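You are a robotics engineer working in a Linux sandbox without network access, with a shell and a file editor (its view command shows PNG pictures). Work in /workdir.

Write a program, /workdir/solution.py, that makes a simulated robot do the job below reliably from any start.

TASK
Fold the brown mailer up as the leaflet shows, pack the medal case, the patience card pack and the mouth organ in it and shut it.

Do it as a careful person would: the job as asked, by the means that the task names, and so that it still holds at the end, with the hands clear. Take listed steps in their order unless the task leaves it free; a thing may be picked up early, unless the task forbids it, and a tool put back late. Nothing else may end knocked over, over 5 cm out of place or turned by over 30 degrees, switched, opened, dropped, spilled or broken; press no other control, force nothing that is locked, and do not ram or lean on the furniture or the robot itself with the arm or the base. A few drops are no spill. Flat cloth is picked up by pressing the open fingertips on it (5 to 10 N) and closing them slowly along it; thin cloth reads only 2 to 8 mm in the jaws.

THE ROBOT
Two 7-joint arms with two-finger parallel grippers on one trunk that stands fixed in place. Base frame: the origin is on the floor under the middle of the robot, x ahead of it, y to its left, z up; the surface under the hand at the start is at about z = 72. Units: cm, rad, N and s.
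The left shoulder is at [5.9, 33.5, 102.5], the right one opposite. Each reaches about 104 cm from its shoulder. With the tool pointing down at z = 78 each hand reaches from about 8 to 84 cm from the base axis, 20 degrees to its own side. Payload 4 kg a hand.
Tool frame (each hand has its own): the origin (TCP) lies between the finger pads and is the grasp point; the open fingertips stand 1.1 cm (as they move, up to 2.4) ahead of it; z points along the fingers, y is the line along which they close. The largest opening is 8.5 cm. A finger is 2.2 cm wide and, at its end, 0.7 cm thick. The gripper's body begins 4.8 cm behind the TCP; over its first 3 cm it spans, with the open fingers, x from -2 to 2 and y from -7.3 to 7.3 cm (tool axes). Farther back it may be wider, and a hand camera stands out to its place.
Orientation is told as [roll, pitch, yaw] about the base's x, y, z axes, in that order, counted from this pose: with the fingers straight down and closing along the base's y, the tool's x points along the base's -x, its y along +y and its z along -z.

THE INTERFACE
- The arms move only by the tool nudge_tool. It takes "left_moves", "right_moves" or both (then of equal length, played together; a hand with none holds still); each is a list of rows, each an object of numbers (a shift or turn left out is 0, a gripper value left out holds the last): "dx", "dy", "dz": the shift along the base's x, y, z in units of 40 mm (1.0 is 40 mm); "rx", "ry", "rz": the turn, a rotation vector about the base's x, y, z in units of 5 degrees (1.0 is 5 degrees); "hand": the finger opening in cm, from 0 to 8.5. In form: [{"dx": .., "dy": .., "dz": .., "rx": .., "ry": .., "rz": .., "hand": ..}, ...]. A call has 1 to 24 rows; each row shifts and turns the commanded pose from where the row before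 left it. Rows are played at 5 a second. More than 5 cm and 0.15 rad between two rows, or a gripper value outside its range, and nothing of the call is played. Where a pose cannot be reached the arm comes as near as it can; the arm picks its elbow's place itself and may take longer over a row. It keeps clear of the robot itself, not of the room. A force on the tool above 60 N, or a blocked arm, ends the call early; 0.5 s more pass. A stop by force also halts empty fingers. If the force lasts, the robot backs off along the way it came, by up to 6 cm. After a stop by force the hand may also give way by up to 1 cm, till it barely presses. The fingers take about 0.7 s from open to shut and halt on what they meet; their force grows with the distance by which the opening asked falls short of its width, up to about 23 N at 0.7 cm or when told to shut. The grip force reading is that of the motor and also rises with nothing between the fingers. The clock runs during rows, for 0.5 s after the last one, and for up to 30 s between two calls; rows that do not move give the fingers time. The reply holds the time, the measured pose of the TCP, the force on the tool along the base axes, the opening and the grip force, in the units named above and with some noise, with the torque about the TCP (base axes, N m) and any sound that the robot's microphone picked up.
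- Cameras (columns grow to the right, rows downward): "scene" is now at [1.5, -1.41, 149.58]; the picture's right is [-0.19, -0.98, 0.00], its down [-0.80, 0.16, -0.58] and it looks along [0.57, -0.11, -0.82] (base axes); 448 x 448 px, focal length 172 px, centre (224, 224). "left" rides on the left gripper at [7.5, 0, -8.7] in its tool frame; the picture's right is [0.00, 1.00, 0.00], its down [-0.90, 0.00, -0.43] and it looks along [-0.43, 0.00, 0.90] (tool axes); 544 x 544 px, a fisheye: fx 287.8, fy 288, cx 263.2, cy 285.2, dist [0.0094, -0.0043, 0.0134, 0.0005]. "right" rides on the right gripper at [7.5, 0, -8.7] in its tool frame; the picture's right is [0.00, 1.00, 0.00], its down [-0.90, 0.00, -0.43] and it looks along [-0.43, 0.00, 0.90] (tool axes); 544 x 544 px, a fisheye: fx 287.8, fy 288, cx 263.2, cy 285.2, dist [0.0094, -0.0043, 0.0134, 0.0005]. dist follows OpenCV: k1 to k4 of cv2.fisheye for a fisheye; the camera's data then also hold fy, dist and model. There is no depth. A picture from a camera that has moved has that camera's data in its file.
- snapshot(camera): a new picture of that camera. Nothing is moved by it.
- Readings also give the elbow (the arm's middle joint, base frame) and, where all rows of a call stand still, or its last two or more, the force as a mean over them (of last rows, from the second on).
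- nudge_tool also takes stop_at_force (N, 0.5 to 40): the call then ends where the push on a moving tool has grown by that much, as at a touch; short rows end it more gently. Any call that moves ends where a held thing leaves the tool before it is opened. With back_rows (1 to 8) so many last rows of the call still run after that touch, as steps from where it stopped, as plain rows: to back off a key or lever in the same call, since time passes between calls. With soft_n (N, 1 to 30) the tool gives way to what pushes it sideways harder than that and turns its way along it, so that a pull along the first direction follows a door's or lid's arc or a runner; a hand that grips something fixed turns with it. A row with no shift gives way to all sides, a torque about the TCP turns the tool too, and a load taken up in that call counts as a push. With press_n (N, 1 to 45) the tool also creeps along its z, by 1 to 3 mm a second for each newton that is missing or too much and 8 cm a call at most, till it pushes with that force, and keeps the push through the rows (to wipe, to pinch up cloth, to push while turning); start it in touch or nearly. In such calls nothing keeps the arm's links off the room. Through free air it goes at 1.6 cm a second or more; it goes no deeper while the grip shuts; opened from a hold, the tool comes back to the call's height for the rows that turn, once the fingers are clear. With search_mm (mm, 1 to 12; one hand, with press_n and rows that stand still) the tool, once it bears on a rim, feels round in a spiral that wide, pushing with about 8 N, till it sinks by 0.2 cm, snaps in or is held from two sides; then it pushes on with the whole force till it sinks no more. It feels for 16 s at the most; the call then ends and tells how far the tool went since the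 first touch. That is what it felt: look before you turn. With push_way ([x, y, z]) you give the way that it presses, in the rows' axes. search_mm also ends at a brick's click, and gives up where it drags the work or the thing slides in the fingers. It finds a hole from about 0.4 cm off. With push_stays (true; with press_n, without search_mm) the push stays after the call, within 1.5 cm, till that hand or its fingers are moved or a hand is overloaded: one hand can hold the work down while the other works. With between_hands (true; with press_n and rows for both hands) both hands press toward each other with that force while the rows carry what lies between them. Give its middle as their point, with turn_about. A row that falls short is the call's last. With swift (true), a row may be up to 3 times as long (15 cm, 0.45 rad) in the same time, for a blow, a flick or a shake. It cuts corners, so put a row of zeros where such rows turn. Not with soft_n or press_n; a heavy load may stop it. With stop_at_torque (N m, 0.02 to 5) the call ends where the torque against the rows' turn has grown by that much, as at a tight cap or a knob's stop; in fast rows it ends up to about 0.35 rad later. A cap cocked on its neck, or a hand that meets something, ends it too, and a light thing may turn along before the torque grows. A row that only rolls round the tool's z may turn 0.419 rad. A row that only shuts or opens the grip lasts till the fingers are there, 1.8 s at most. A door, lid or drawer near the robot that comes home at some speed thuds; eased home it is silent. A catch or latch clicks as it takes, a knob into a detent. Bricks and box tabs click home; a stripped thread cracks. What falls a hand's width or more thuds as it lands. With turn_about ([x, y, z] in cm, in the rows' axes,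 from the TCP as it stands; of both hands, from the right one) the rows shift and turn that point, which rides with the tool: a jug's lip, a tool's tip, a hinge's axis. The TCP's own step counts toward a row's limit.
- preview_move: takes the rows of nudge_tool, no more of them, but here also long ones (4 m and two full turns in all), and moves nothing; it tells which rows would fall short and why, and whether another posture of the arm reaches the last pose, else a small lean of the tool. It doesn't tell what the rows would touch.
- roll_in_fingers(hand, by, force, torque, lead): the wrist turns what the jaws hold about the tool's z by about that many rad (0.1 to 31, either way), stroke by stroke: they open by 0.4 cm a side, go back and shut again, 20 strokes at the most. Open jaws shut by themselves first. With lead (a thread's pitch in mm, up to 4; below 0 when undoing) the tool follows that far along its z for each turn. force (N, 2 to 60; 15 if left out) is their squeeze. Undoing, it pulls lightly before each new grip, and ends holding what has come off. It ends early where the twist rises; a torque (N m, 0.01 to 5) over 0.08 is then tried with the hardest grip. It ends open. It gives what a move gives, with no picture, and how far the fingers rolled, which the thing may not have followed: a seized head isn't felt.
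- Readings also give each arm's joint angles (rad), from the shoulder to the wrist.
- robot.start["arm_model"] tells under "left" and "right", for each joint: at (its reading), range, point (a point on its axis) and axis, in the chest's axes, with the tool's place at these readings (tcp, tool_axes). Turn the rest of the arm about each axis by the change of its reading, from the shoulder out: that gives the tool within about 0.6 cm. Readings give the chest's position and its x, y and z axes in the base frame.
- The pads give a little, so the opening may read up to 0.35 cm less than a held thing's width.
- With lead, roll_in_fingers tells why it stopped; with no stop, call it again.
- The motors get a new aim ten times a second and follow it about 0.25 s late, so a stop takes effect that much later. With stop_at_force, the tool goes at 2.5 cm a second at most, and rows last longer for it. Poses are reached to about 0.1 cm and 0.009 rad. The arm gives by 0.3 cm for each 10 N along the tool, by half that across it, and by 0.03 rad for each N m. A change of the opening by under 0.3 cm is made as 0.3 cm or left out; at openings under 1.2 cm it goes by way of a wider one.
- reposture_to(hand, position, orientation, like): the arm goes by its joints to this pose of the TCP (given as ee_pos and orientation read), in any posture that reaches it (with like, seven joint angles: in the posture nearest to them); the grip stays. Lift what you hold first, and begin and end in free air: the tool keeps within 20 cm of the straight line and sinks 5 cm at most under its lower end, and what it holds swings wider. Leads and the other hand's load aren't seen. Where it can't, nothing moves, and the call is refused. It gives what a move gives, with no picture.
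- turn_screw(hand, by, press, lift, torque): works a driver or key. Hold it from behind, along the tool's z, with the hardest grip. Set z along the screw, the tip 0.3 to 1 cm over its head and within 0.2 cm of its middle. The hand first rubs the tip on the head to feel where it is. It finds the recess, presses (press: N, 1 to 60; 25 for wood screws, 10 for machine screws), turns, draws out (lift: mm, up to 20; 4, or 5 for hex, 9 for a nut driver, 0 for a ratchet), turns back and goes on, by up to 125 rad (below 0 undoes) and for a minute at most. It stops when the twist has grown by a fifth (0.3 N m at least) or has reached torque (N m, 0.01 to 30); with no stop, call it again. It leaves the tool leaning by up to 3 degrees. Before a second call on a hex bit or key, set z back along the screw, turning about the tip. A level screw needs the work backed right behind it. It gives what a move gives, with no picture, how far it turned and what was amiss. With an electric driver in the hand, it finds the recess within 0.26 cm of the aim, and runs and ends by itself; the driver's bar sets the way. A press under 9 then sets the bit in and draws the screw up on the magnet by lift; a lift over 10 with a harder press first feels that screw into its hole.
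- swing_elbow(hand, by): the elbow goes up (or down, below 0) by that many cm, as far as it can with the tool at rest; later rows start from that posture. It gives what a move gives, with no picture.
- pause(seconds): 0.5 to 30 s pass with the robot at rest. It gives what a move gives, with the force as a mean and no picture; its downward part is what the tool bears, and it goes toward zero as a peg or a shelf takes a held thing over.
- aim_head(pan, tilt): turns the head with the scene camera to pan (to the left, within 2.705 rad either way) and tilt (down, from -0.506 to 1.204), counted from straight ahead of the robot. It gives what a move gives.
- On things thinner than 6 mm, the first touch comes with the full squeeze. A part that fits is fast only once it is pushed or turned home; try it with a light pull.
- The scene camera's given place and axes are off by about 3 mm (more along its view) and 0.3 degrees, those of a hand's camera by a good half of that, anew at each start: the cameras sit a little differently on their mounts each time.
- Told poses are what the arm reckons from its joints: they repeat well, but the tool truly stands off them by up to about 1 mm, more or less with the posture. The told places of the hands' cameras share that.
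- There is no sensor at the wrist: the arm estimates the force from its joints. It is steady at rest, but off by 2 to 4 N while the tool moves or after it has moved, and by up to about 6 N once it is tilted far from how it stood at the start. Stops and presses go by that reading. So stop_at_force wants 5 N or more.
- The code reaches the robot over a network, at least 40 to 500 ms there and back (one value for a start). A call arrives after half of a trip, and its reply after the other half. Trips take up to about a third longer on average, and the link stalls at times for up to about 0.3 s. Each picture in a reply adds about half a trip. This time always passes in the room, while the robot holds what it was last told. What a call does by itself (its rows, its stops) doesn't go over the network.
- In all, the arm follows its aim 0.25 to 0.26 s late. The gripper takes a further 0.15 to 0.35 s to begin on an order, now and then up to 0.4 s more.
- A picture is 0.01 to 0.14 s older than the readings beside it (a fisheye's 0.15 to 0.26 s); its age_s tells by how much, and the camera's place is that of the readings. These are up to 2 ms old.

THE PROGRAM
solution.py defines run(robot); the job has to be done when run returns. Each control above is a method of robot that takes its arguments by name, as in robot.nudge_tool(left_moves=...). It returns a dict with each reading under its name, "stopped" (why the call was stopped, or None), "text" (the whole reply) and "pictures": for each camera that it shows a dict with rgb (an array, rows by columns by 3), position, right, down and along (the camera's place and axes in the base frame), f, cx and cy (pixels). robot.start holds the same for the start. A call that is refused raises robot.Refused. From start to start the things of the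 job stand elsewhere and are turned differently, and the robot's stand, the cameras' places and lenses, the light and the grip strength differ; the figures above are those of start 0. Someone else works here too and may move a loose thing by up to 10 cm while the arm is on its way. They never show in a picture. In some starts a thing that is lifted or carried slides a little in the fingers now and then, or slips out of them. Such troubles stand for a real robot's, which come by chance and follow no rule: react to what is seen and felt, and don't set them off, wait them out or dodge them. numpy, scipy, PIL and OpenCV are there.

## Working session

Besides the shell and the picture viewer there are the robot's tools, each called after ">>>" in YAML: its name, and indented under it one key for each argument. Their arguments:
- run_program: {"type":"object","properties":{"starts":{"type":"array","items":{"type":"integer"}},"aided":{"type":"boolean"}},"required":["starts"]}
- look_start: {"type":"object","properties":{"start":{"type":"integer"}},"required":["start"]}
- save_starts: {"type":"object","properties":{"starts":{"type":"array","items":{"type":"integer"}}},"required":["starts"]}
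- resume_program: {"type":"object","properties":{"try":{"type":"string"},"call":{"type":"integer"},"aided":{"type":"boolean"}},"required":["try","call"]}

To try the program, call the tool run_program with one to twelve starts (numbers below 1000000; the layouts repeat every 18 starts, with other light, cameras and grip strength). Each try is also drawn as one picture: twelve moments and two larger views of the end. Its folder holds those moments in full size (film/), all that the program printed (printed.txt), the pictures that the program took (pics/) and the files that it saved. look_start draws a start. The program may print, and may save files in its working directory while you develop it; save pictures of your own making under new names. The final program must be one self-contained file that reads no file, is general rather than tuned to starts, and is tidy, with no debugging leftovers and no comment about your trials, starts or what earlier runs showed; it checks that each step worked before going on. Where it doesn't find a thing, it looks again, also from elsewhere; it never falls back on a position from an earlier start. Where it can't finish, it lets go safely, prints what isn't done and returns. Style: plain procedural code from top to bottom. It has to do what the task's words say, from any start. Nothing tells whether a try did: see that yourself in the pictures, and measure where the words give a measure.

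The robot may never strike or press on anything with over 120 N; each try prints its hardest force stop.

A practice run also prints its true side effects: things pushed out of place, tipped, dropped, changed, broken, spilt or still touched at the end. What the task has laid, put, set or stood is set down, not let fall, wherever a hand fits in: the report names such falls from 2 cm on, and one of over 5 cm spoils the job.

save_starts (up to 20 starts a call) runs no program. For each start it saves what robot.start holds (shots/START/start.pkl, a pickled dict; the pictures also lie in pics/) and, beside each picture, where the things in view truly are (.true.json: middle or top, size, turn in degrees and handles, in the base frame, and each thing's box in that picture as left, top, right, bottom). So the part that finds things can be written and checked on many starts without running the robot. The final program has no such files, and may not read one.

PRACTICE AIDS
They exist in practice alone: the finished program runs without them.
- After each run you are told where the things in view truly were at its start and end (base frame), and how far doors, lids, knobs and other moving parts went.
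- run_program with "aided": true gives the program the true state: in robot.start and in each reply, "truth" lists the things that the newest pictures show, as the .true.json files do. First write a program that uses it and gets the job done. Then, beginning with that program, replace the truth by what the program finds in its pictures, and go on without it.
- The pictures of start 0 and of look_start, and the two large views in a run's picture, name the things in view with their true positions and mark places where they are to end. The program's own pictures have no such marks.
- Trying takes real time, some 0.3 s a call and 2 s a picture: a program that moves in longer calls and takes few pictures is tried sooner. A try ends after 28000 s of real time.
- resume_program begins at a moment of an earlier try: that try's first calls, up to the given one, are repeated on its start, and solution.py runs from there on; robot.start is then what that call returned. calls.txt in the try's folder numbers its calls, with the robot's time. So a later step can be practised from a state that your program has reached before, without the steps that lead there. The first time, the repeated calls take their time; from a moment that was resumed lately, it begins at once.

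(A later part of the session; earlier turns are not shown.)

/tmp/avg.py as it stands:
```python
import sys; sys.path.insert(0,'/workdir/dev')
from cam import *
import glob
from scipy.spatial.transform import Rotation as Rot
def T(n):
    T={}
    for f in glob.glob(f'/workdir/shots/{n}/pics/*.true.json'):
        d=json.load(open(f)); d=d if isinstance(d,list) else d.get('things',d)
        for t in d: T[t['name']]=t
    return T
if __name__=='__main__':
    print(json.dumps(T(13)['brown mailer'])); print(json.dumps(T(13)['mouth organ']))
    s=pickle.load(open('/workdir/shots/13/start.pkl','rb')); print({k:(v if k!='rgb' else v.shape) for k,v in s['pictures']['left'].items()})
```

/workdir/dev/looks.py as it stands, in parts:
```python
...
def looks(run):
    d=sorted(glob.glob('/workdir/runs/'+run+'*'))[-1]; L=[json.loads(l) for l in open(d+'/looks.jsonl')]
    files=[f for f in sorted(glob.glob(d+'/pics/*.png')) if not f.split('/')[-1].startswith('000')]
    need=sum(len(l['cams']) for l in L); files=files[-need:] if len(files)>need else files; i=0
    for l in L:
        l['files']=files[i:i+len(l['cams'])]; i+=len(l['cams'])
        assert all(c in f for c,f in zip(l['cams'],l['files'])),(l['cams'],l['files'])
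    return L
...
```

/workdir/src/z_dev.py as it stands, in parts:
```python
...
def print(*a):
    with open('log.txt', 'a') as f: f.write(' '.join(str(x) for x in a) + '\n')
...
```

```bash
cd /workdir; ./lg 3
```

```text
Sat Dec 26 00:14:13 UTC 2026
runs/045_start12 191 432.0 s reposture_to
  [find_blank] 19s [60.1, 23.2, 23.0] was -3.3,0.1,-23 saw 0.2,-0.2,0 m .04 .20 
  [find_blank] 30s [60.1, 23.2, 23.0] was 0.2,-0.2,0 saw 0.2,-0.1,0 m .18 .18 
  [shove] 49s [48.0, 24.1, 21.0] was 0.2,-0.1,-0 saw 0.2,-0.1,-1 m .23 
  [fold_front_wall] 77s [48.2, 24.2, 20.0] was 0,-0.2,0 saw -0.1,-0.2,-1 m .21 .21 FW=86>87 
  [fold_back_wall] 92s [57.8, 26.8, 135.0] was 0.1,-0.1,0 saw 0,0.2,-0 m .21 .21 FW=86>86 
  [fold_back_wall] 118s [57.9, 26.9, 135.0] was 0.1,0.2,-0 saw 0,0.4,-1 m .20 .19 BW=72>72 
  [fold_ear] 138s [58.0, 27.2, 135.0] was 0,0.3,0 saw 0.2,0.2,1 m .26 .28 BW=69>71 LFE=83>83 
  [fold_ear] 154s [58.0, 27.2, 135.0] was 0,0.3,0 saw 0.1,0.3,1 m .27 .28 BW=65>66 LBE=82>81 
  [fold_ear] 180s [54.6, 27.8, 312.0] was 0,0.3,0 saw 0.1,0.1,0 m .23 .26 BW=65>65 RFE=86>82 
  [fold_ear] 196s [54.5, 27.8, 312.0] was 0.1,0.4,0 saw 0.2,0.1,-0 m .17 .22 BW=62>63 RBE=86>88 
  [fold_side_wall] 209s [54.5, 28.1, 312.0] was 0.3,0.2,0 saw -0.1,0,0 m .23 
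FAILED a side wall has not clicked home t=242 |l e[0.1,0.1,0.2] F[1,1,0] g0.3 |r e[0,0,-0.1] F[2,-1,-3] g0
Try 1 failed: a side wall has not clicked home.
  [attempt] 270s [54.0, 28.7, 313.0] was 0.8,0,-1 saw 0.1,-0.1,-1 m .25 .25 BW=71>71 ROW=0>96 RWT=57>9 RIW=37>0 
  [take_front_wall] 283s [54.0, 28.7, 313.0] was 0.1,-0.1,-1 saw 0.1,0.3,-1 m .22 
  [fold_side_wall] 300s [49.9, 33.3, 312.0] was 7.2,0.1,0 saw 6.7,-0.3,2 m .11 
BIG lock_side_wall t=319 |l e[0.2,0.5,-0.2] F[6,4,1] g0.3 |r e[-0.1,0.3,1.7] F[-10,-11,30] g2.8
FAILED a side wall has not clicked home t=328 |l e[0,0,0] F[2,2,2] g0.3 |r e[-0.1,-0.1,0.1] F[1,-2,-2] g0
Try 2 failed: a side wall has not clicked home.
  [attempt] 358s [50.4, 32.8, 312.0] was 6.2,-0.2,1 saw -16.4,-6.8,-1 m .15 .30 .18 BW=61>99 ROW=0>85 RWT=52>-9 RIW=34>-9 
  [take_front_wall] 373s [50.4, 32.8, 312.0] was -16.4,-6.8,-1 saw -16.4,-6.8,-1 m .04 .06 UNSEEN
FAILED the mailer is not seen t=373 |l e[0,0,0] F[2,1,0] g5.5 |r e[0,0,0] F[1,0,-1] g0
Try 3 failed: the mailer is not seen.
  [attempt] 386s [50.4, 32.8, 312.0] was -16.4,-6.8,-1 saw -0.2,-0.1,-1 m .01 .27 .30 BW=61>61 ROW=42>78 RWT=52>6 RIW=34>14 
  [take_front_wall] 400s [50.4, 32.8, 312.0] was -0.2,-0.1,-1 saw 0,0.3,-0 m .17 .17 
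  [fold_side_wall] 418s [53.1, 29.7, 312.0] was 2.4,0.1,0 saw -0.1,0.1,-1 m .14 
FAILED the mailer has moved t=418 |l e[0,0,0] F[1,-1,1] g0.3 |r e[0,0,0] F[1,-1,-1] g0
Try 4 failed: the mailer has moved.
Stopped: four tries have failed. Not done: the right side wall, the left side wall, packing the medal case, packing the patience card pack, packing the mouth organ, the flap, the right wing, the left wing, shutting the lid.
edge 40.300000000000175 cpu 44
runs/045_start3 378 894.5 s snapshot
  [find_blank] 20s [62.5, 30.2, -14.0] was -3.4,-9.3,14 saw 0.5,0.4,0 m .02 .13 
  [find_blank] 31s [62.5, 30.2, -14.0] was 0.5,0.4,0 saw 0.5,0.4,0 m .16 .16 
  [shove] 57s [49.6, 37.8, 19.0] was 1.2,1.4,-2 saw 0.7,0.4,-0 m .16 .16 
  [shove] 78s [48.2, 33.5, 31.0] was 0.5,-0.2,1 saw 0.6,0.4,-1 m .17 .17 
  [fold_front_wall] 113s [48.7, 34.0, 26.0] was -0.1,0.2,4 saw 0,0,-0 m .15 .15 .15 FW=84>82 
  [fold_back_wall] 129s [58.0, 26.9, 135.0] was 0.1,-0.1,0 saw 0.1,-0.1,-1 m .15 .15 .17 FW=84>84 
  [fold_back_wall] 158s [58.0, 27.0, 135.0] was 0,0,-0 saw -0.1,0.2,-1 m .14 .14 .16 BW=73>73 
  [fold_ear] 181s [58.0, 27.2, 135.0] was -0.1,0.1,0 saw -0.1,0,0 m .19 .20 BW=68>69 LFE=86>86 
  [fold_ear] 198s [58.1, 27.1, 135.0] was 0,0.1,0 saw -0.2,0,-1 m .19 .20 BW=62>61 LBE=82>80 
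  [fold_ear] 226s [54.8, 27.8, 311.0] was 0,0.3,1 saw 0,0.3,0 m .19 .22 BW=62>62 RFE=86>79 
  [fold_ear] 243s [54.8, 27.7, 312.0] was -0.1,0.3,0 saw 0,0.3,0 m .17 .19 BW=58>58 RBE=85>82 
  [fold_side_wall] 259s [54.7, 28.2, 312.0] was 0.3,0.1,0 saw 0,-0.1,1 m .14 
NOTE lock_side_wall ['heard: click, click']
  [fold_side_wall] 285s [54.7, 28.2, 312.0] was 0.1,0,0 saw -0.3,-0.1,-0 m .17 .17>96 
  [take_front_wall] 312s [54.7, 28.2, 312.0] was -0.1,0,0 saw -0.1,-0.1,0 m .23 
  [fold_side_wall] 326s [54.2, 27.7, 135.0] was 0,-0.4,0 saw 0.1,-0.6,-0 m .18 
NOTE lock_side_wall ['heard: click, click']
  [fold_side_wall] 354s [54.3, 27.7, 135.0] was 0.1,-0.4,-0 saw 0.1,-0.5,0 m .14 .15 LOW=0>87 
  [stand_for_packing] 373s [49.4, 20.3, 0] was 0.1,-0.3,0 saw 0,-0.2,0 m .16 .16 
   <gene medal [65.9, -10.9, 74.0] 66.0 tilt 0 m0.47 off 0,0.0,-1 z1.2
  [put_in] 406s [49.4, 20.3, 0] was 0,-0.2,0 saw 0,0.1,0 m .20 .20 
  [put_in] 413s [49.4, 20.3, 0] was 0,-0.2,0 saw -0.1,0.3,-0 m .13 .13 
   slid_ medal [49.7, 21.2, 82.9] 1.0 tilt 18 m0.42 off -0.1,0.5,0 z9.6
  [check_inside] 428s [49.4, 20.3, 0.0] was -0.1,0.1,-0 saw -0.2,0.2,0 m .12 .12 
   check medal [49.6, 24.6, 73.1] -1.0 tilt 0 m0.39 off 0,0.2,0 z0.3
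   <gene patie [75.0, -14.7, 74.0] 52.0 tilt 0 m0.51 off -0.1,0.1,-0 z1.2
  [put_in] 453s [49.4, 20.3, 0.0] was -0.1,0.1,0 saw -0.2,-0.1,-0 m .19 .19 
  [put_in] 459s [49.4, 20.3, 0] was -0.1,0.1,0 saw 0,-0.1,-1 m .12 .12 
   slid_ patie [49.5, 19.4, 82.9] 0.0 tilt 18 m0.39 off 0,-0.3,-1 z10.0
  [check_inside] 475s [49.4, 20.3, 0] was 0,0,-1 saw 0.1,0.3,-1 m .10 .10 
   check patie [49.6, 16.0, 73.1] 0.0 tilt 0 m0.47 off 0,0.2,0 z0.3
   <gene mouth [83.2, -19.6, 74.1] 68.0 tilt 0 m0.33 off -0.2,0.2,0 z1.2
  [put_in] 501s [49.4, 20.3, 0.0] was 0,0.2,-1 saw -0.2,0.1,-1 m .20 
  [put_in] 506s [49.4, 20.3, 0.0] was 0,0.2,-1 saw -0.2,0.2,-0 m .10 .10 
   slid_ mouth [49.5, 20.5, 82.0] 0.0 tilt 5 m0.29 off -0.1,0,1 z8.4
NOTE put_in ["stopped in row 9 (right hand): the force on the tool changed by as much as was asked; the commanded pose now lies on the row's lin"]
  [check_inside] 520s [49.4, 20.3, 0.0] was -0.1,0.2,-1 saw -0.2,0.1,-0 m .11 .11 
   check mouth [49.5, 20.3, 73.2] 0.0 tilt 0 m0.26 off 0.0,0.1,-0 z0.3
  [take_lid] 531s [49.4, 20.3, 0.0] was -0.2,0.1,-0 saw -0.1,0.1,-1 m .21 
  [fold_flap] 549s [49.3, 20.4, -1.0] was 0,0,0 saw 0.2,0.3,1 m .17 .16 F=69>73 
  [fold_wing] 567s [49.5, 20.4, 0] was -0.1,0.2,-0 saw 0,0.3,1 m .16 .16 RW=99>47 
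FAILED the right wing has not stayed folded t=567 |l e[0,0,0] F[-2,0,1] g0.3 |r e[0,0,0] F[0,4,-2] g0
Try 1 failed: the right wing has not stayed folded.
  [attempt] 598s [49.5, 20.4, 0.0] was 0,0.3,0 saw 0.3,0.2,0 m .18 .18 .17 RW=99>-3 
  [take_lid] 614s [49.5, 20.4, 0.0] was 0.3,0.2,0 saw -0.8,0.4,-1 m .23 
  [fold_wing] 635s [49.0, 20.4, -1.0] was -0.3,0.4,-0 saw 0.2,0.4,1 m .17 .17 RW=99>46 
FAILED the right wing has not stayed folded t=635 |l e[0,0,0] F[-2,0,0] g0.3 |r e[0,0,0] F[-1,2,-1] g0
Try 2 failed: the right wing has not stayed folded.
  [attempt] 663s [49.0, 20.4, -1.0] was 0,0.4,0 saw 0.4,0.2,1 m .18 .18 .18 RW=99>78 
  [take_lid] 680s [49.0, 20.4, -1.0] was 0.4,0.2,1 saw -0.8,0.4,-1 m .24 
  [fold_wing] 701s [48.4, 20.5, -2.0] was -0.2,0.3,0 saw 0.1,0.4,1 m .17 .17 RW=99>46 
FAILED the right wing has not stayed folded t=701 |l e[0,0,0] F[-1,0,2] g0.3 |r e[0,0,0] F[0,2,-1] g0
Try 3 failed: the right wing has not stayed folded.
  [attempt] 731s [48.4, 20.6, -2.0] was 0,0.3,0 saw 0.3,0.1,0 m .16 .16 .18 RW=99>78 
  [take_lid] 747s [48.4, 20.6, -2.0] was 0.3,0.1,0 saw -0.6,0.4,-1 m .24 
  [fold_wing] 768s [48.1, 20.6, -2.0] was -0.3,0.4,-1 saw -0.2,0.5,-2 m .16 .16 RW=99>96 
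  [fold_wing] 796s [47.8, 20.5, -4.0] was 0,0.6,0 saw 0.2,0.1,-1 m .22 .21 LW=92>72 
FAILED the left wing has not stayed folded t=796 |l e[0,0,0] F[-2,-1,2] g0 |r e[0,0,0] F[0,0,0] g0.3
Try 1 failed: the left wing has not stayed folded.
  [attempt] 830s [47.8, 20.5, -4.0] was 0.1,0.3,-1 saw 0.4,0.4,-1 m .23 .22 LW=92>77 
  [fold_wing] 859s [48.1, 20.3, -5.0] was 0.1,0.5,0 saw 0.2,0.1,-1 m .23 .21 LW=95>89 
  [tuck_lid] 871s [48.1, 20.3, -5.0] was 0.1,0.3,-0 saw 0.3,0.2,-0 m .31 
  [tuck_lid] 894s [47.2, 20.4, -5.0] was 1.1,0.2,-0 saw -0.2,0.2,0 m .22 .25 L=91>94 
The mailer is folded, packed and shut.
edge 40.50000000000018 cpu 101
runs/045_start7 368 750.1 s snapshot
  [find_blank] 16s [57.0, 35.9, -11.0] was 2.7,-13.6,11 saw 0.3,0.6,0 m .04 .13 
  [find_blank] 26s [57.0, 35.9, -11.0] was 0.3,0.6,0 saw 0.3,0.5,0 m .14 .14 
  [shove] 49s [48.1, 42.3, 25.0] was 0.7,0.2,0 saw 0.4,0.4,-0 m .15 .15 
  [shove] 67s [48.9, 37.1, 33.0] was 0.1,-0.1,0 saw 0.3,0.5,-0 m .15 .15 
  [fold_front_wall] 99s [49.1, 37.3, 32.0] was 0,0.5,1 saw 0,0,1 m .12 .12 .13 FW=86>54 
FAILED the front wall has not stayed folded t=99 |l e[0,0,0] F[0,1,0] g6.0 |r e[0,0,0] F[-1,3,1] g0
Try 1 failed: the front wall has not stayed folded.
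  [attempt] 122s [49.1, 37.3, 32.0] was 0,0.2,1 saw 0.3,0.4,-0 m .13 .13 .15 FW=86>85 
  [take_front_wall] 137s [49.1, 37.3, 32.0] was 0.3,0.4,-0 saw 0.5,0.1,-1 m .16 .16 
  [fold_back_wall] 150s [57.9, 27.3, 135.0] was -0.1,0.3,0 saw 0.1,0.2,-0 m .17 .17 .18 FW=86>86 
  [fold_back_wall] 178s [58.0, 27.3, 135.0] was 0.1,0.3,-0 saw 0.3,0.2,-0 m .14 .14 .16 BW=73>74 
  [fold_ear] 200s [57.9, 27.1, 135.0] was 0,0.1,0 saw -0.3,-0.2,-1 m .20 .16 BW=69>78 LFE=85>-2 
FAILED the left front ear has not stayed folded t=200 |l e[0,0,0] F[1,1,0] g0.3 |r e[0,0,0] F[0,2,1] g0
Try 1 failed: the left front ear has not stayed folded.
  [attempt] 230s [57.9, 27.1, 135.0] was -0.2,-0.1,-1 saw 0.2,0.2,-1 m .21 .23 BW=69>70 LFE=85>82 
  [take_front_wall] 247s [57.9, 27.1, 135.0] was 0.2,0.2,-1 saw -0.1,0.4,-2 m .21 
  [fold_ear] 265s [58.2, 27.3, 135.0] was 0.1,0.5,0 saw -0.3,0,-1 m .18 .18 BW=68>67 LFE=85>85 
  [fold_ear] 280s [58.0, 27.2, 135.0] was 0,0.3,0 saw -0.4,-0.1,-1 m .21 .19 BW=65>63 LBE=81>80 
  [fold_ear] 305s [54.5, 27.7, 312.0] was 0,0.4,0 saw -0.1,-0.1,0 m .19 .21 BW=65>65 RFE=85>84 
  [fold_ear] 319s [54.5, 27.8, 313.0] was 0.1,0.4,-1 saw 0.2,0.1,-0 m .17 .21 BW=63>64 RBE=85>87 
  [fold_side_wall] 331s [54.4, 28.0, 312.0] was 0.3,0.3,0 saw -0.1,0.1,1 m .20 
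NOTE lock_side_wall ['heard: click, click']
  [fold_side_wall] 352s [54.3, 28.2, 312.0] was 0.2,0.1,0 saw -0.5,-0.2,-0 m .22 .23>90 
  [take_front_wall] 377s [54.3, 28.2, 312.0] was -0.2,-0.1,-0 saw 0.2,-0.1,-0 m .26 
  [fold_side_wall] 389s [54.1, 27.9, 135.0] was -0.1,-0.2,0 saw 0.1,-0.1,-0 m .27 
NOTE lock_side_wall ['heard: click, click']
  [fold_side_wall] 411s [54.2, 27.9, 135.0] was 0.1,-0.1,-0 saw 0.3,-0.1,-1 m .19 .20 LOW=0>90 
  [stand_for_packing] 427s [49.2, 20.2, 0] was 0.1,-0.2,0 saw 0.3,-0.1,-0 m .22 
   <gene medal [65.7, -0.3, 74.0] 3.0 tilt 0 m0.42 off -0.2,0.2,1 z1.2
  [put_in] 452s [49.2, 20.2, 0.0] was 0.2,-0.1,-0 saw -0.1,0.3,-0 m .24 
  [put_in] 456s [49.2, 20.2, 0] was 0.2,-0.1,-0 saw -0.3,0.3,-1 m .17 .17 
   slid_ medal [49.8, 21.1, 83.0] 0.0 tilt 18 m0.44 off -0.2,0.6,0 z9.6
  [check_inside] 469s [49.2, 20.2, 0] was -0.1,0.1,-0 saw -0.2,0.3,-1 m .17 .17 
   check medal [49.4, 24.5, 73.1] -1.0 tilt 0 m0.40 off -0.1,0.3,0 z0.3
   <gene patie [66.5, -10.1, 74.0] -11.0 tilt 0 m0.48 off -0.4,0.3,-1 z1.2
  [put_in] 490s [49.2, 20.2, 0] was -0.2,0.2,-1 saw -0.3,0,-1 m .19 .19 
  [put_in] 494s [49.2, 20.2, 0] was -0.2,0.2,-1 saw -0.2,0.1,-1 m .14 .14 
   slid_ patie [49.5, 19.3, 83.0] -1.0 tilt 18 m0.41 off -0.2,-0.2,2 z10.0
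  [check_inside] 508s [49.2, 20.2, 0.0] was -0.2,0.2,-1 saw -0.1,0.4,-2 m .14 .14 
   check patie [49.3, 16.1, 73.1] -1.0 tilt 0 m0.51 off -0.2,0.3,0 z0.3
   <gene mouth [65.9, -19.6, 74.1] 5.0 tilt 0 m0.36 off -0.2,0.4,1 z1.2
  [put_in] 529s [49.2, 20.2, 0.0] was -0.1,0.3,-1 saw -0.2,0.1,-1 m .20 .20 
  [put_in] 536s [49.2, 20.2, 0] was -0.1,0.3,-1 saw -0.2,0.3,-1 m .14 .14 
   slid_ mouth [49.5, 20.3, 82.3] -2.0 tilt 1 m0.38 off -0.2,0.2,-0 z8.8
NOTE put_in ["stopped in row 9 (right hand): the force on the tool changed by as much as was asked; the commanded pose now lies on the row's lin"]
  [check_inside] 549s [49.2, 20.2, 0.0] was -0.2,0.3,-1 saw -0.4,0.3,-0 m .15 .15 
   check mouth [49.3, 20.3, 73.2] 0.0 tilt 0 m0.32 off -0.3,0.2,1 z0.3
  [take_lid] 558s [49.2, 20.2, 0] was -0.3,0.3,-0 saw -0.5,0.1,-0 m .27 
  [fold_flap] 573s [48.8, 20.3, -1.0] was 0,0.1,1 saw -0.2,0.2,1 m .24 .24 F=69>73 
  [fold_wing] 590s [49.0, 20.2, 0] was -0.3,0.2,-0 saw -0.2,0.2,0 m .27 .23 RW=97>15 
FAILED the right wing has not stayed folded t=590 |l e[0,0,0] F[2,-1,5] g0.3 |r e[0,0,0] F[-1,3,2] g0
Try 1 failed: the right wing has not stayed folded.
  [attempt] 616s [49.0, 20.2, 0] was -0.2,0.2,0 saw -0.2,0.3,-0 m .22 .22 RW=97>78 
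  [take_lid] 625s [49.0, 20.2, 0] was -0.2,0.3,-0 saw -0.3,0.3,0 m .31 
  [fold_wing] 644s [49.0, 20.2, 1.0] was -0.3,0.3,-1 saw -0.4,0.2,-1 m .25 .24 RW=100>94 
  [fold_wing] 669s [48.8, 20.1, 0.0] was -0.1,0.3,0 saw 0.1,0.2,-1 m .26 .25 LW=92>64 
FAILED the left wing has not stayed folded t=669 |l e[0,0,0] F[0,0,8] g0 |r e[0,0,0] F[0,-1,1] g0.3
Try 1 failed: the left wing has not stayed folded.
  [attempt] 694s [48.8, 20.1, 0] was 0,0.3,-0 saw 0,0.2,-1 m .28 .29 LW=92>70 
  [fold_wing] 719s [48.8, 20.0, -1.0] was 0,0.3,-0 saw 0.1,0.3,-0 m .26 .25 LW=94>88 
  [tuck_lid] 730s [48.8, 20.0, -1.0] was 0,0.3,-0 saw 0.2,0.6,-0 m .33 
  [tuck_lid] 750s [47.7, 20.1, -1.0] was 1.2,0.3,-0 saw -0.5,0.1,0 m .28 .31 L=91>89 
The mailer is folded, packed and shut.
edge 40.300000000000175 cpu 94
```

View /workdir/runs/045_start12/film.png

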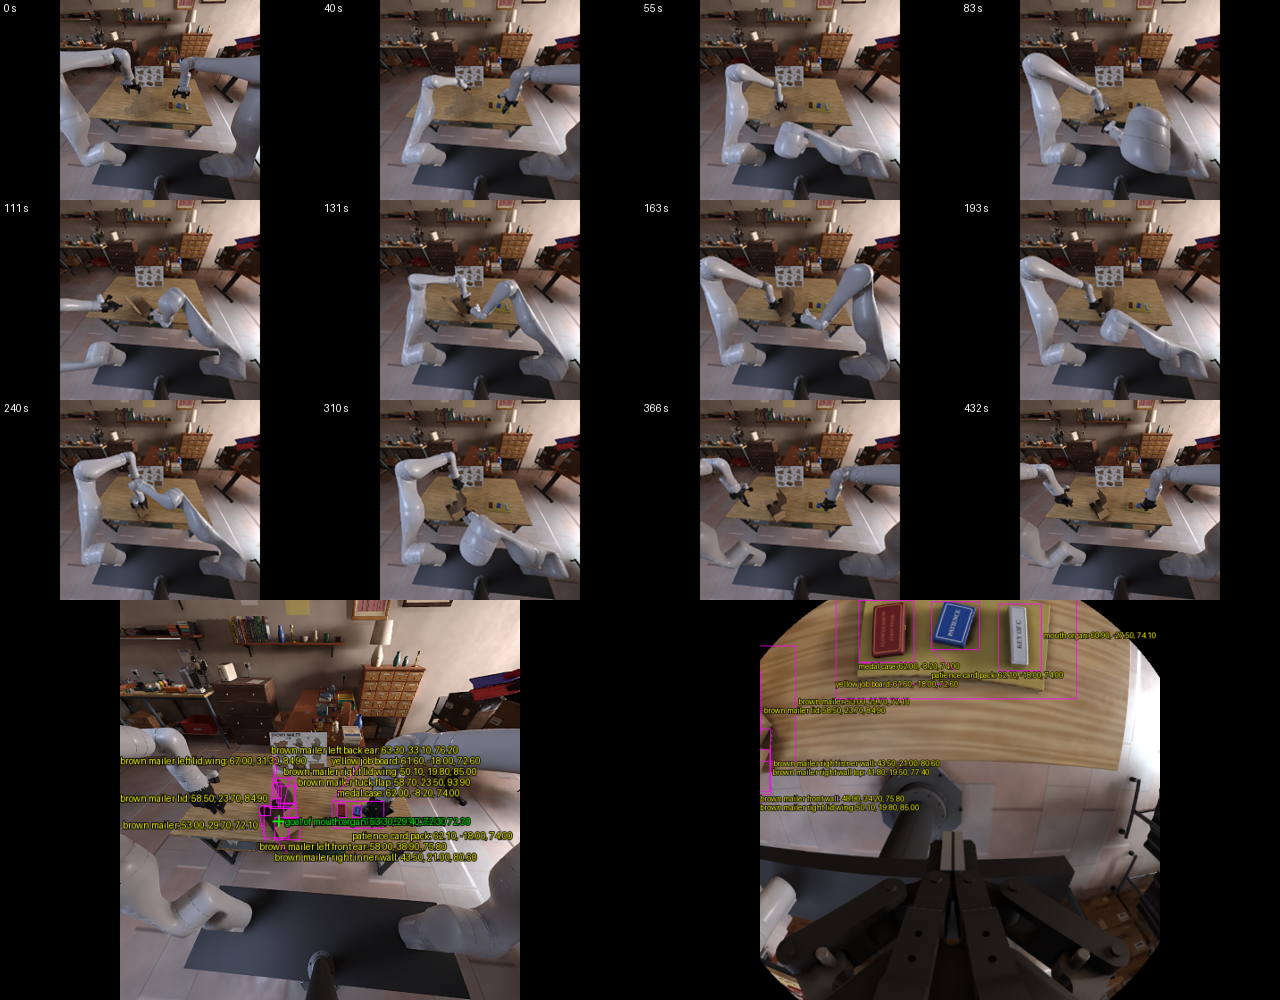

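```bash
cd /workdir; cat dev/vt.py; cat dev/looks.py; ls runs/045_start12/pics | head -80; sed -n 60,100p runs/045_start12/calls.txt | cut -c1-150
```

```text
import sys,glob,time; sys.path.insert(0,'/workdir/dev')
from looks import *
G={}; exec(''.join(open(f).read() for f in sorted(glob.glob('/workdir/src/[a-f]_*.py'))),G); S=G['S']; globals().update({k:v for k,v in G.items() if k not in ('S','__builtins__')})
M=np.array([[0,1,0],[-.9,0,-.43],[-.43,0,.9]]); M=M/np.linalg.norm(M,axis=1)[:,None]
def prep(f,gap):
    p=loadpic(f); R=np.array([p['right'],p['down'],p['along']]).T@M; U,_,V=np.linalg.svd(R); R=U@V
    S['reply']={'h_ee_pos':p['position']-R@[7.5,0,-8.7],'h_orientation':Rotation.from_matrix(R@FINGERS_DOWN).as_euler('xyz'),'h_finger_gap':gap}
    return prepared(p,'h')
def pics(l): return [prep(f,l['gaps'][c=='right']) for f,c in zip(l['files'],l['cams']) if c!='scene']
def overlay(p,box,outlines,faces,col=(0,255,0),im=None):
    im=np.ascontiguousarray(p['rgb'][:,:,::-1]) if im is None else im
    pts,_=visible_edges(p,box,outlines,faces,0.6)
    for z in project(p,world(pts,box)): im[int(z.imag):int(z.imag)+2,int(z.real):int(z.real)+2]=col
    return im
import sys,json,glob,cv2,numpy as np
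def loadpic(p):
    c=json.load(open(p[:-4]+'.json')); c={k:(np.array(v) if isinstance(v,list) else v) for k,v in c.items()}; c['rgb']=cv2.imread(p)[:,:,::-1].copy(); return c
def looks(run):
    d=sorted(glob.glob('/workdir/runs/'+run+'*'))[-1]; L=[json.loads(l) for l in open(d+'/looks.jsonl')]
    files=[f for f in sorted(glob.glob(d+'/pics/*.png')) if not f.split('/')[-1].startswith('000')]
    need=sum(len(l['cams']) for l in L); files=files[-need:] if len(files)>need else files; i=0
    for l in L:
        l['files']=files[i:i+len(l['cams'])]; i+=len(l['cams'])
        assert all(c in f for c,f in zip(l['cams'],l['files'])),(l['cams'],l['files'])
    return L
def sheet(ims,out='/workdir/pics/s.png',w=4,size=380):
    ims=[cv2.resize(i,(size,size),interpolation=cv2.INTER_AREA) for i in ims]
    while len(ims)%w: ims.append(ims[0]*0)
    cv2.imwrite(out,np.vstack([np.hstack(ims[i:i+w]) for i in range(0,len(ims),w)]))
if __name__=='__main__':
    L=looks(sys.argv[1]); ims=[]
    for k in map(int,sys.argv[2:]):
        for f in L[k]['files']:
            im=cv2.imread(f); cv2.putText(im,f"{k} {L[k]['tag']} {f.split('_')[-1][0]}",(5,25),0,0.9,(0,255,255),2); ims.append(im)
    sheet(ims)
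000_left.json
000_left.png
000_right.json
000_right.png
000_scene.json
000_scene.png
007_left.json
007_left.png
008_right.json
008_right.png
012_left.json
012_left.png
013_right.json
013_right.png
021_left.json
021_left.png
022_right.json
022_right.png
037_left.json
037_left.png
038_right.json
038_right.png
047_left.json
047_left.png
048_right.json
048_right.png
062_left.json
062_left.png
063_right.json
063_right.png
075_left.json
075_left.png
076_right.json
076_right.png
085_left.json
085_left.png
086_right.json
086_right.png
096_left.json
096_left.png
097_right.json
097_right.png
106_left.json
106_left.png
107_right.json
107_right.png
116_left.json
116_left.png
117_right.json
117_right.png
143_left.json
143_left.png
144_right.json
144_right.png
150_left.json
150_left.png
151_right.json
151_right.png
162_left.json
162_left.png
163_right.json
163_right.png
188_left.json
188_left.png
189_right.json
189_right.png
195_left.json
195_left.png
196_right.json
196_right.png
204_left.json
204_left.png
205_right.json
205_right.png
210_left.json
210_left.png
211_right.json
211_right.png
222_left.json
222_left.png
60 146.2 s nudge_tool
61 150.9 s pause
62 153.2 s nudge_tool
63 154.4 s pause
64 154.6 s snapshot
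65 154.9 s snapshot
66 161.8 s nudge_tool
67 163.3 s nudge_tool
68 169.0 s nudge_tool
69 172.2 s nudge_tool
70 176.9 s pause
71 178.4 s nudge_tool
72 179.6 s pause
73 179.8 s snapshot
74 180.1 s snapshot
75 182.9 s nudge_tool
76 184.8 s nudge_tool
77 187.9 s nudge_tool
78 192.7 s pause
79 194.3 s nudge_tool
80 195.5 s pause
81 195.7 s snapshot
82 196.0 s snapshot
83 198.9 s nudge_tool
84 200.4 s nudge_tool
85 201.7 s nudge_tool
86 204.6 s nudge_tool
87 206.2 s nudge_tool
88 207.8 s nudge_tool
89 209.0 s pause
90 209.2 s snapshot
91 209.6 s snapshot
92 212.8 s nudge_tool
93 215.5 s nudge_tool
94 218.4 s nudge_tool
95 220.0 s nudge_tool
96 225.7 s nudge_tool
97 227.0 s nudge_tool
98 233.7 s nudge_tool
99 235.6 s nudge_tool
100 236.5 s nudge_tool
```

```bash
cd /workdir; python3 dev/looks.py 045_start12 10 11 12 13; python3 - <<'E'
import sys; sys.path.insert(0,'dev')
from looks import *
L=looks('045_start12')
for k in (9,10,11,12): print(k,L[k]['tag'],L[k]['time'],{n:round(v) for n,v in L[k]['angle'].items()})
L=looks('045_start7')
for k,l in enumerate(L):
  if l['tag']=='fold_side_wall': print(k,L[k]['tag'],L[k]['time'],{n:round(v) for n,v in L[k]['angle'].items()})
E
ls runs/045_start12/film; cat runs/045_start12/printed.txt | head
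```

```text
9 fold_ear 195.5 {'left front ear': 83, 'left outer wall': 1, 'front wall': 90, 'left wall top': 1, 'left inner wall': 0, 'left back ear': 81, 'right front ear': 86, 'back wall': 62, 'right inner wall': 0, 'right wall top': 0, 'right outer wall': 0, 'right back ear': 86, 'left wing': 0, 'flap': 2, 'lid': 1, 'right wing': 24}
10 fold_side_wall 209.0 {'left front ear': 83, 'left outer wall': 1, 'front wall': 86, 'left wall top': 1, 'left inner wall': 0, 'left back ear': 81, 'right front ear': 86, 'back wall': 88, 'right inner wall': 0, 'right wall top': 0, 'right outer wall': 0, 'right back ear': 86, 'left wing': 0, 'flap': 1, 'lid': 1, 'right wing': 24}
11 attempt 270.5 {'left front ear': 83, 'left outer wall': 1, 'front wall': 86, 'left wall top': 1, 'left inner wall': 0, 'left back ear': 81, 'right front ear': 86, 'back wall': 71, 'right inner wall': 37, 'right wall top': 57, 'right outer wall': 0, 'right back ear': 85, 'left wing': 0, 'flap': 1, 'lid': 1, 'right wing': 87}
12 take_front_wall 283.4 {'left front ear': 82, 'left outer wall': 1, 'front wall': 86, 'left wall top': 1, 'left inner wall': 0, 'left back ear': 81, 'right front ear': 86, 'back wall': 71, 'right inner wall': 37, 'right wall top': 57, 'right outer wall': 0, 'right back ear': 85, 'left wing': 0, 'flap': 1, 'lid': 1, 'right wing': 87}
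16 fold_side_wall 330.7 {'front wall': 86, 'left front ear': 85, 'left outer wall': 0, 'back wall': 89, 'left wall top': 1, 'right front ear': 85, 'left back ear': 81, 'right outer wall': 0, 'left inner wall': 0, 'right back ear': 85, 'right wall top': 0, 'right inner wall': 0, 'right wing': 0, 'lid': 1, 'left wing': 0, 'flap': 0}
17 fold_side_wall 351.5 {'front wall': 88, 'left front ear': 85, 'left outer wall': 0, 'back wall': 88, 'left wall top': 1, 'right front ear': 90, 'left back ear': 81, 'right outer wall': 90, 'left inner wall': 0, 'right back ear': 90, 'right wall top': 81, 'right inner wall': 98, 'right wing': 0, 'lid': 1, 'left wing': 0, 'flap': 0}
19 fold_side_wall 388.9 {'front wall': 90, 'left front ear': 85, 'left outer wall': 0, 'back wall': 88, 'left wall top': 1, 'right front ear': 90, 'left back ear': 81, 'right outer wall': 90, 'left inner wall': 0, 'right back ear': 90, 'right wall top': 82, 'right inner wall': 98, 'right wing': 0, 'lid': 1, 'left wing': 0, 'flap': 0}
20 fold_side_wall 411.4 {'front wall': 90, 'left front ear': 90, 'left outer wall': 0, 'back wall': 89, 'left wall top': 81, 'right front ear': 90, 'left back ear': 81, 'right outer wall': 90, 'left inner wall': 0, 'right back ear': 90, 'right wall top': 82, 'right inner wall': 98, 'right wing': 0, 'lid': 1, 'left wing': 0, 'flap': 0}
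00_0s.png
01_40s.png
02_55s.png
03_83s.png
04_111s.png
05_131s.png
06_163s.png
07_193s.png
08_240s.png
09_310s.png
10_366s.png
11_432s.png
```

View /workdir/pics/s.png

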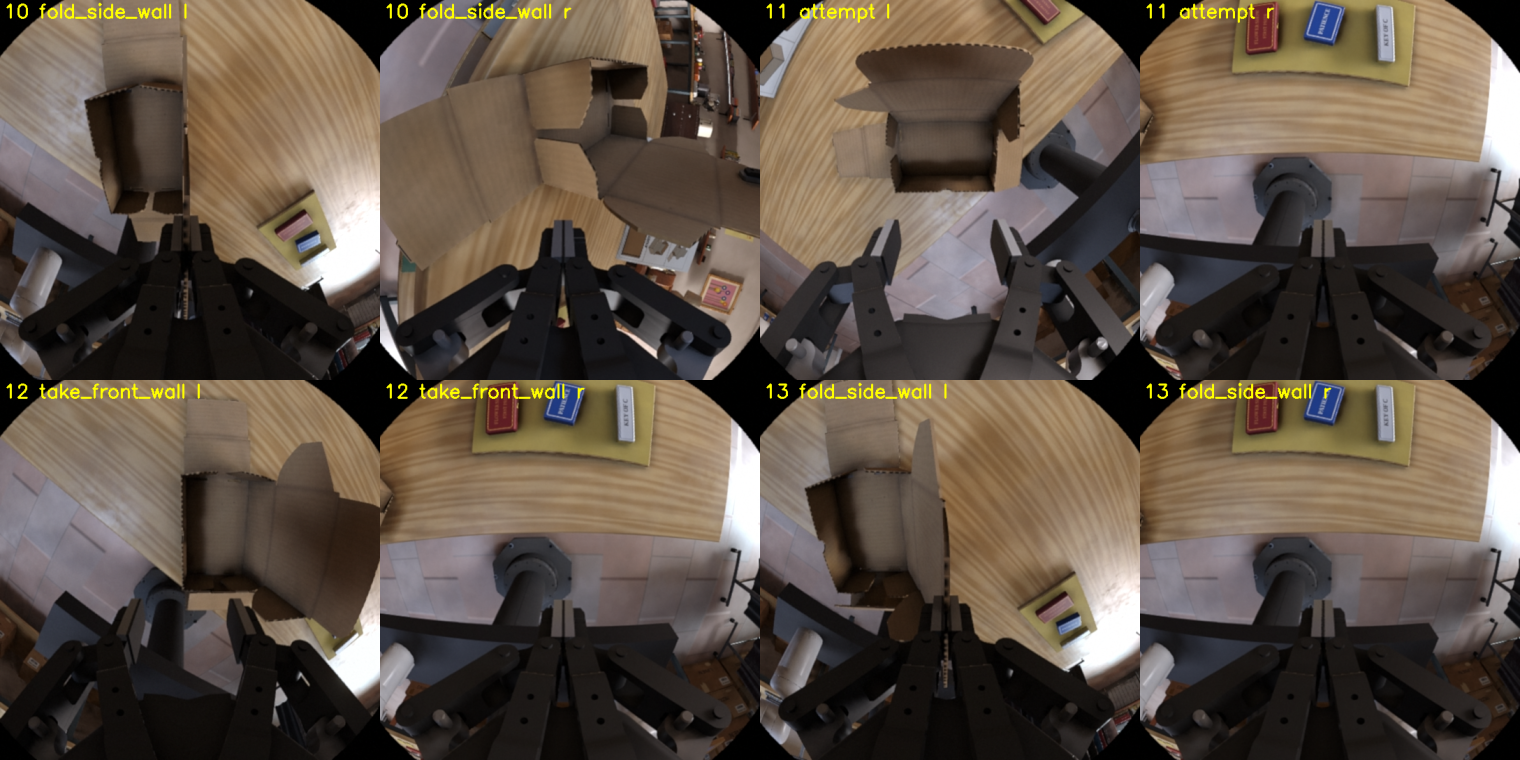

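```bash
cd /workdir; python3 - <<'E'
import sys; sys.path.insert(0,'dev')
from looks import *
for r in ('045_start12','045_start7','045_start3'):
  L=looks(r); print(r)
  for k,l in enumerate(L[:18]): print('  ',k,l['tag'],l['time'],{n:round(v) for n,v in l['angle'].items() if n in('right wing','left wing','lid','flap','back wall')})
E
python3 dev/looks.py 045_start12 7 8 9 ; cat dev/dry3.py; ls dev
```

```text
045_start12
   0 find_blank 19.4 {'back wall': 0}
   1 find_blank 29.6 {'back wall': 0}
   2 shove 49.4 {'back wall': 0}
   3 fold_front_wall 77.3 {'back wall': 0}
   4 fold_back_wall 91.6 {'back wall': 0, 'left wing': 0}
   5 fold_back_wall 117.7 {'back wall': 72, 'left wing': 0, 'flap': 2, 'lid': 1, 'right wing': 0}
   6 fold_ear 138.2 {'back wall': 69, 'left wing': 0, 'flap': 2, 'lid': 1, 'right wing': 0}
   7 fold_ear 154.4 {'back wall': 65, 'left wing': 0, 'flap': 2, 'lid': 1, 'right wing': 0}
   8 fold_ear 179.6 {'back wall': 65, 'left wing': 0, 'flap': 2, 'lid': 1, 'right wing': 0}
   9 fold_ear 195.5 {'back wall': 62, 'left wing': 0, 'flap': 2, 'lid': 1, 'right wing': 24}
   10 fold_side_wall 209.0 {'back wall': 88, 'left wing': 0, 'flap': 1, 'lid': 1, 'right wing': 24}
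   11 attempt 270.5 {'back wall': 71, 'left wing': 0, 'flap': 1, 'lid': 1, 'right wing': 87}
   12 take_front_wall 283.4 {'back wall': 71, 'left wing': 0, 'flap': 1, 'lid': 1, 'right wing': 87}
   13 fold_side_wall 299.7 {'back wall': 65, 'left wing': 0, 'flap': 18, 'lid': 5, 'right wing': 87}
   14 attempt 358.4 {'back wall': 61, 'left wing': 0, 'flap': 8, 'lid': 15, 'right wing': 89}
   15 take_front_wall 373.0 {'back wall': 61, 'left wing': 0, 'flap': 8, 'lid': 15, 'right wing': 89}
   16 attempt 386.1 {'back wall': 61, 'left wing': 0, 'flap': 8, 'lid': 15, 'right wing': 89}
   17 take_front_wall 399.9 {'back wall': 61, 'left wing': 0, 'flap': 8, 'lid': 15, 'right wing': 89}
045_start7
   0 find_blank 16.4 {'back wall': 0, 'right wing': 0, 'lid': 0}
   1 find_blank 26.1 {'back wall': 0, 'right wing': 0, 'lid': 0}
   2 shove 48.6 {'back wall': 0, 'right wing': 0, 'lid': 0}
   3 shove 67.4 {'back wall': 0, 'right wing': 0, 'lid': 0}
   4 fold_front_wall 99.4 {'back wall': 0, 'right wing': 0, 'lid': 0}
   5 attempt 122.5 {'back wall': 0, 'right wing': 0, 'lid': 0}
   6 take_front_wall 136.7 {'back wall': 0, 'right wing': 0, 'lid': 0}
   7 fold_back_wall 150.1 {'back wall': 0, 'right wing': 0, 'lid': 0}
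   8 fold_back_wall 178.4 {'back wall': 73, 'right wing': 0, 'lid': 1, 'left wing': 0, 'flap': 2}
   9 fold_ear 199.9 {'back wall': 69, 'right wing': 0, 'lid': 1, 'left wing': 0, 'flap': 2}
   10 attempt 229.8 {'back wall': 69, 'right wing': 0, 'lid': 1, 'left wing': 0, 'flap': 1}
   11 take_front_wall 246.7 {'back wall': 69, 'right wing': 0, 'lid': 1, 'left wing': 0, 'flap': 1}
   12 fold_ear 264.7 {'back wall': 68, 'right wing': 0, 'lid': 1, 'left wing': 0, 'flap': 1}
   13 fold_ear 279.7 {'back wall': 65, 'right wing': 0, 'lid': 0, 'left wing': 0, 'flap': 1}
   14 fold_ear 304.9 {'back wall': 65, 'right wing': 0, 'lid': 0, 'left wing': 0, 'flap': 1}
   15 fold_ear 319.1 {'back wall': 63, 'right wing': 0, 'lid': 0, 'left wing': 0, 'flap': 1}
   16 fold_side_wall 330.7 {'back wall': 89, 'right wing': 0, 'lid': 1, 'left wing': 0, 'flap': 0}
   17 fold_side_wall 351.5 {'back wall': 88, 'right wing': 0, 'lid': 1, 'left wing': 0, 'flap': 0}
045_start3
   0 find_blank 20.0 {'back wall': 0, 'right wing': 0, 'lid': 0}
   1 find_blank 30.9 {'back wall': 0, 'right wing': 0, 'lid': 0}
   2 shove 57.3 {'back wall': 0, 'right wing': 0, 'lid': 0}
   3 shove 77.8 {'back wall': 0, 'right wing': 0, 'lid': 0}
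   4 fold_front_wall 112.9 {'back wall': 0, 'right wing': 0, 'lid': 0}
   5 fold_back_wall 128.6 {'back wall': 0, 'right wing': 0, 'lid': 0, 'left wing': 0}
   6 fold_back_wall 158.3 {'back wall': 73, 'right wing': 0, 'lid': 1, 'left wing': 0, 'flap': 2}
   7 fold_ear 180.8 {'back wall': 68, 'right wing': 0, 'lid': 1, 'left wing': 0, 'flap': 2}
   8 fold_ear 198.1 {'back wall': 62, 'right wing': 0, 'lid': 0, 'left wing': 0, 'flap': 2}
   9 fold_ear 226.4 {'back wall': 62, 'right wing': 0, 'lid': 0, 'left wing': 0, 'flap': 2}
   10 fold_ear 243.1 {'back wall': 58, 'right wing': 0, 'lid': 0, 'left wing': 0, 'flap': 2}
   11 fold_side_wall 259.1 {'back wall': 88, 'right wing': 0, 'lid': 1, 'left wing': 0, 'flap': 1}
   12 fold_side_wall 284.9 {'back wall': 88, 'right wing': 0, 'lid': 2, 'left wing': 0, 'flap': 1}
   13 take_front_wall 311.5 {'back wall': 88, 'right wing': 0, 'lid': 1, 'left wing': 0, 'flap': 1}
   14 fold_side_wall 326.1 {'back wall': 88, 'right wing': 0, 'lid': 1, 'left wing': 0, 'flap': 1}
   15 fold_side_wall 354.0 {'back wall': 89, 'right wing': 0, 'lid': 1, 'left wing': 0, 'flap': 1}
   16 stand_for_packing 373.3 {'back wall': 89, 'right wing': 0, 'lid': 1, 'left wing': 0, 'flap': 1}
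   17 medal case 390.1 {'back wall': 89, 'right wing': 0, 'lid': 1, 'left wing': 0, 'flap': 1}
import sys,glob; sys.path.insert(0,'/workdir/dev'); sys.path.insert(0,'/tmp')
from dry import *
from avg import T
def load3(start=13):
    G={}; exec(''.join(open(f).read() for f in sorted(glob.glob('/workdir/src/[a-f]_*.py'))),G)
    F=Fake(G,start); S=G['S']; t=T(start); F.start['stopped']=None; F.Refused=KeyboardInterrupt
    m=t['brown mailer']; first=[1]
    def find_mailer(p,creases,*a):
        if first: first.pop(); S['box']=np.r_[m['centre'][:2],m['yaw']+90.]
        return True
    G['find_mailer']=find_mailer; G['find_table_edge']=lambda p:40.
    def tp(*h): S['pictures']={'right':0}; return [0]*len(h)
    G['take_pictures']=tp
    G['opening']=lambda h:0.3; G['holds']=lambda n:True; G['require']=lambda *a:0
    G['see_thing']=lambda n,*a:(np.r_[t[n]['centre'][:2],73.2],t[n]['yaw'])
    G['fit_thing']=lambda p,n,place,hs,*a,**k:(0.4,place,hs[0])
    def rep(hand,position,orientation,like):
        F.p[hand]=np.array(position); F.R[hand]=Rot.from_euler('xyz',orientation).as_matrix()@R0; F.t+=3; return F.reply()
    F.reposture_to=rep
    L=lambda s:'L' if s>0 else 'R'
    def wrapf(name,before=None,after=None,check=True):
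        f=G[name]
        def g(*a,**k):
            builtins.print('--',name,[x for x in a if not isinstance(x,np.ndarray)]); old=F.check; F.check=check
            if before: before(*a)
            r=f(*a,**k); F.check=old
            if after: after(*a)
            return r
        G[name]=g
    off=lambda *a:F.mark(None)
    wrapf('shove',check=False); wrapf('slide',check=False); wrapf('bring_to_edge',check=False); wrapf('find_blank',check=False)
    wrapf('fold_front_wall',lambda:F.mark('front'),off); wrapf('take_front_wall',None,lambda *a:F.mark(None,front=90))
    wrapf('fold_back_wall',lambda:F.mark('back'),lambda:F.mark(None,back=70))
    wrapf('fold_ear',lambda w,s:F.mark(w+'ear'+L(s)),off); wrapf('take_flap',None,lambda:F.mark(None,back=89))
    wrapf('roll_side_wall',lambda s:F.mark('outer'+L(s)),lambda s:F.mark(None,**{k+L(s):90 for k in('outer','top','inner','frontear','backear')}))
    for n in ('lock_side_wall','pick','put_in','take_lid','leave_mailer','let_go','check_inside','free_hands','survey','draw_to_slot','stand_for_packing'): wrapf(n)
    wrapf('fold_flap',lambda:F.mark('flap'),off)
    wrapf('fold_wing',lambda h,s,m:F.mark('wing'+L(s)),off); wrapf('tuck_lid',check=False)
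    return G,F
if __name__=='__main__':
    G,F=load3(int(sys.argv[1]))
    if len(sys.argv)>2:
        def attempt(step,a,c):
            if step is not G['find_blank']: G['free_hands'](); G['survey'](c); G['leave_mailer']('left',180,29)
            step(*a)
        G['attempt']=attempt
    G['run'](F)
cam.py
dry.py
dry2.py
dry3.py
lib0.py
lib1.py
looks.py
model.py
sheet.py
steps1.py
steps2.py
top.py
vis.py
vt.py
```

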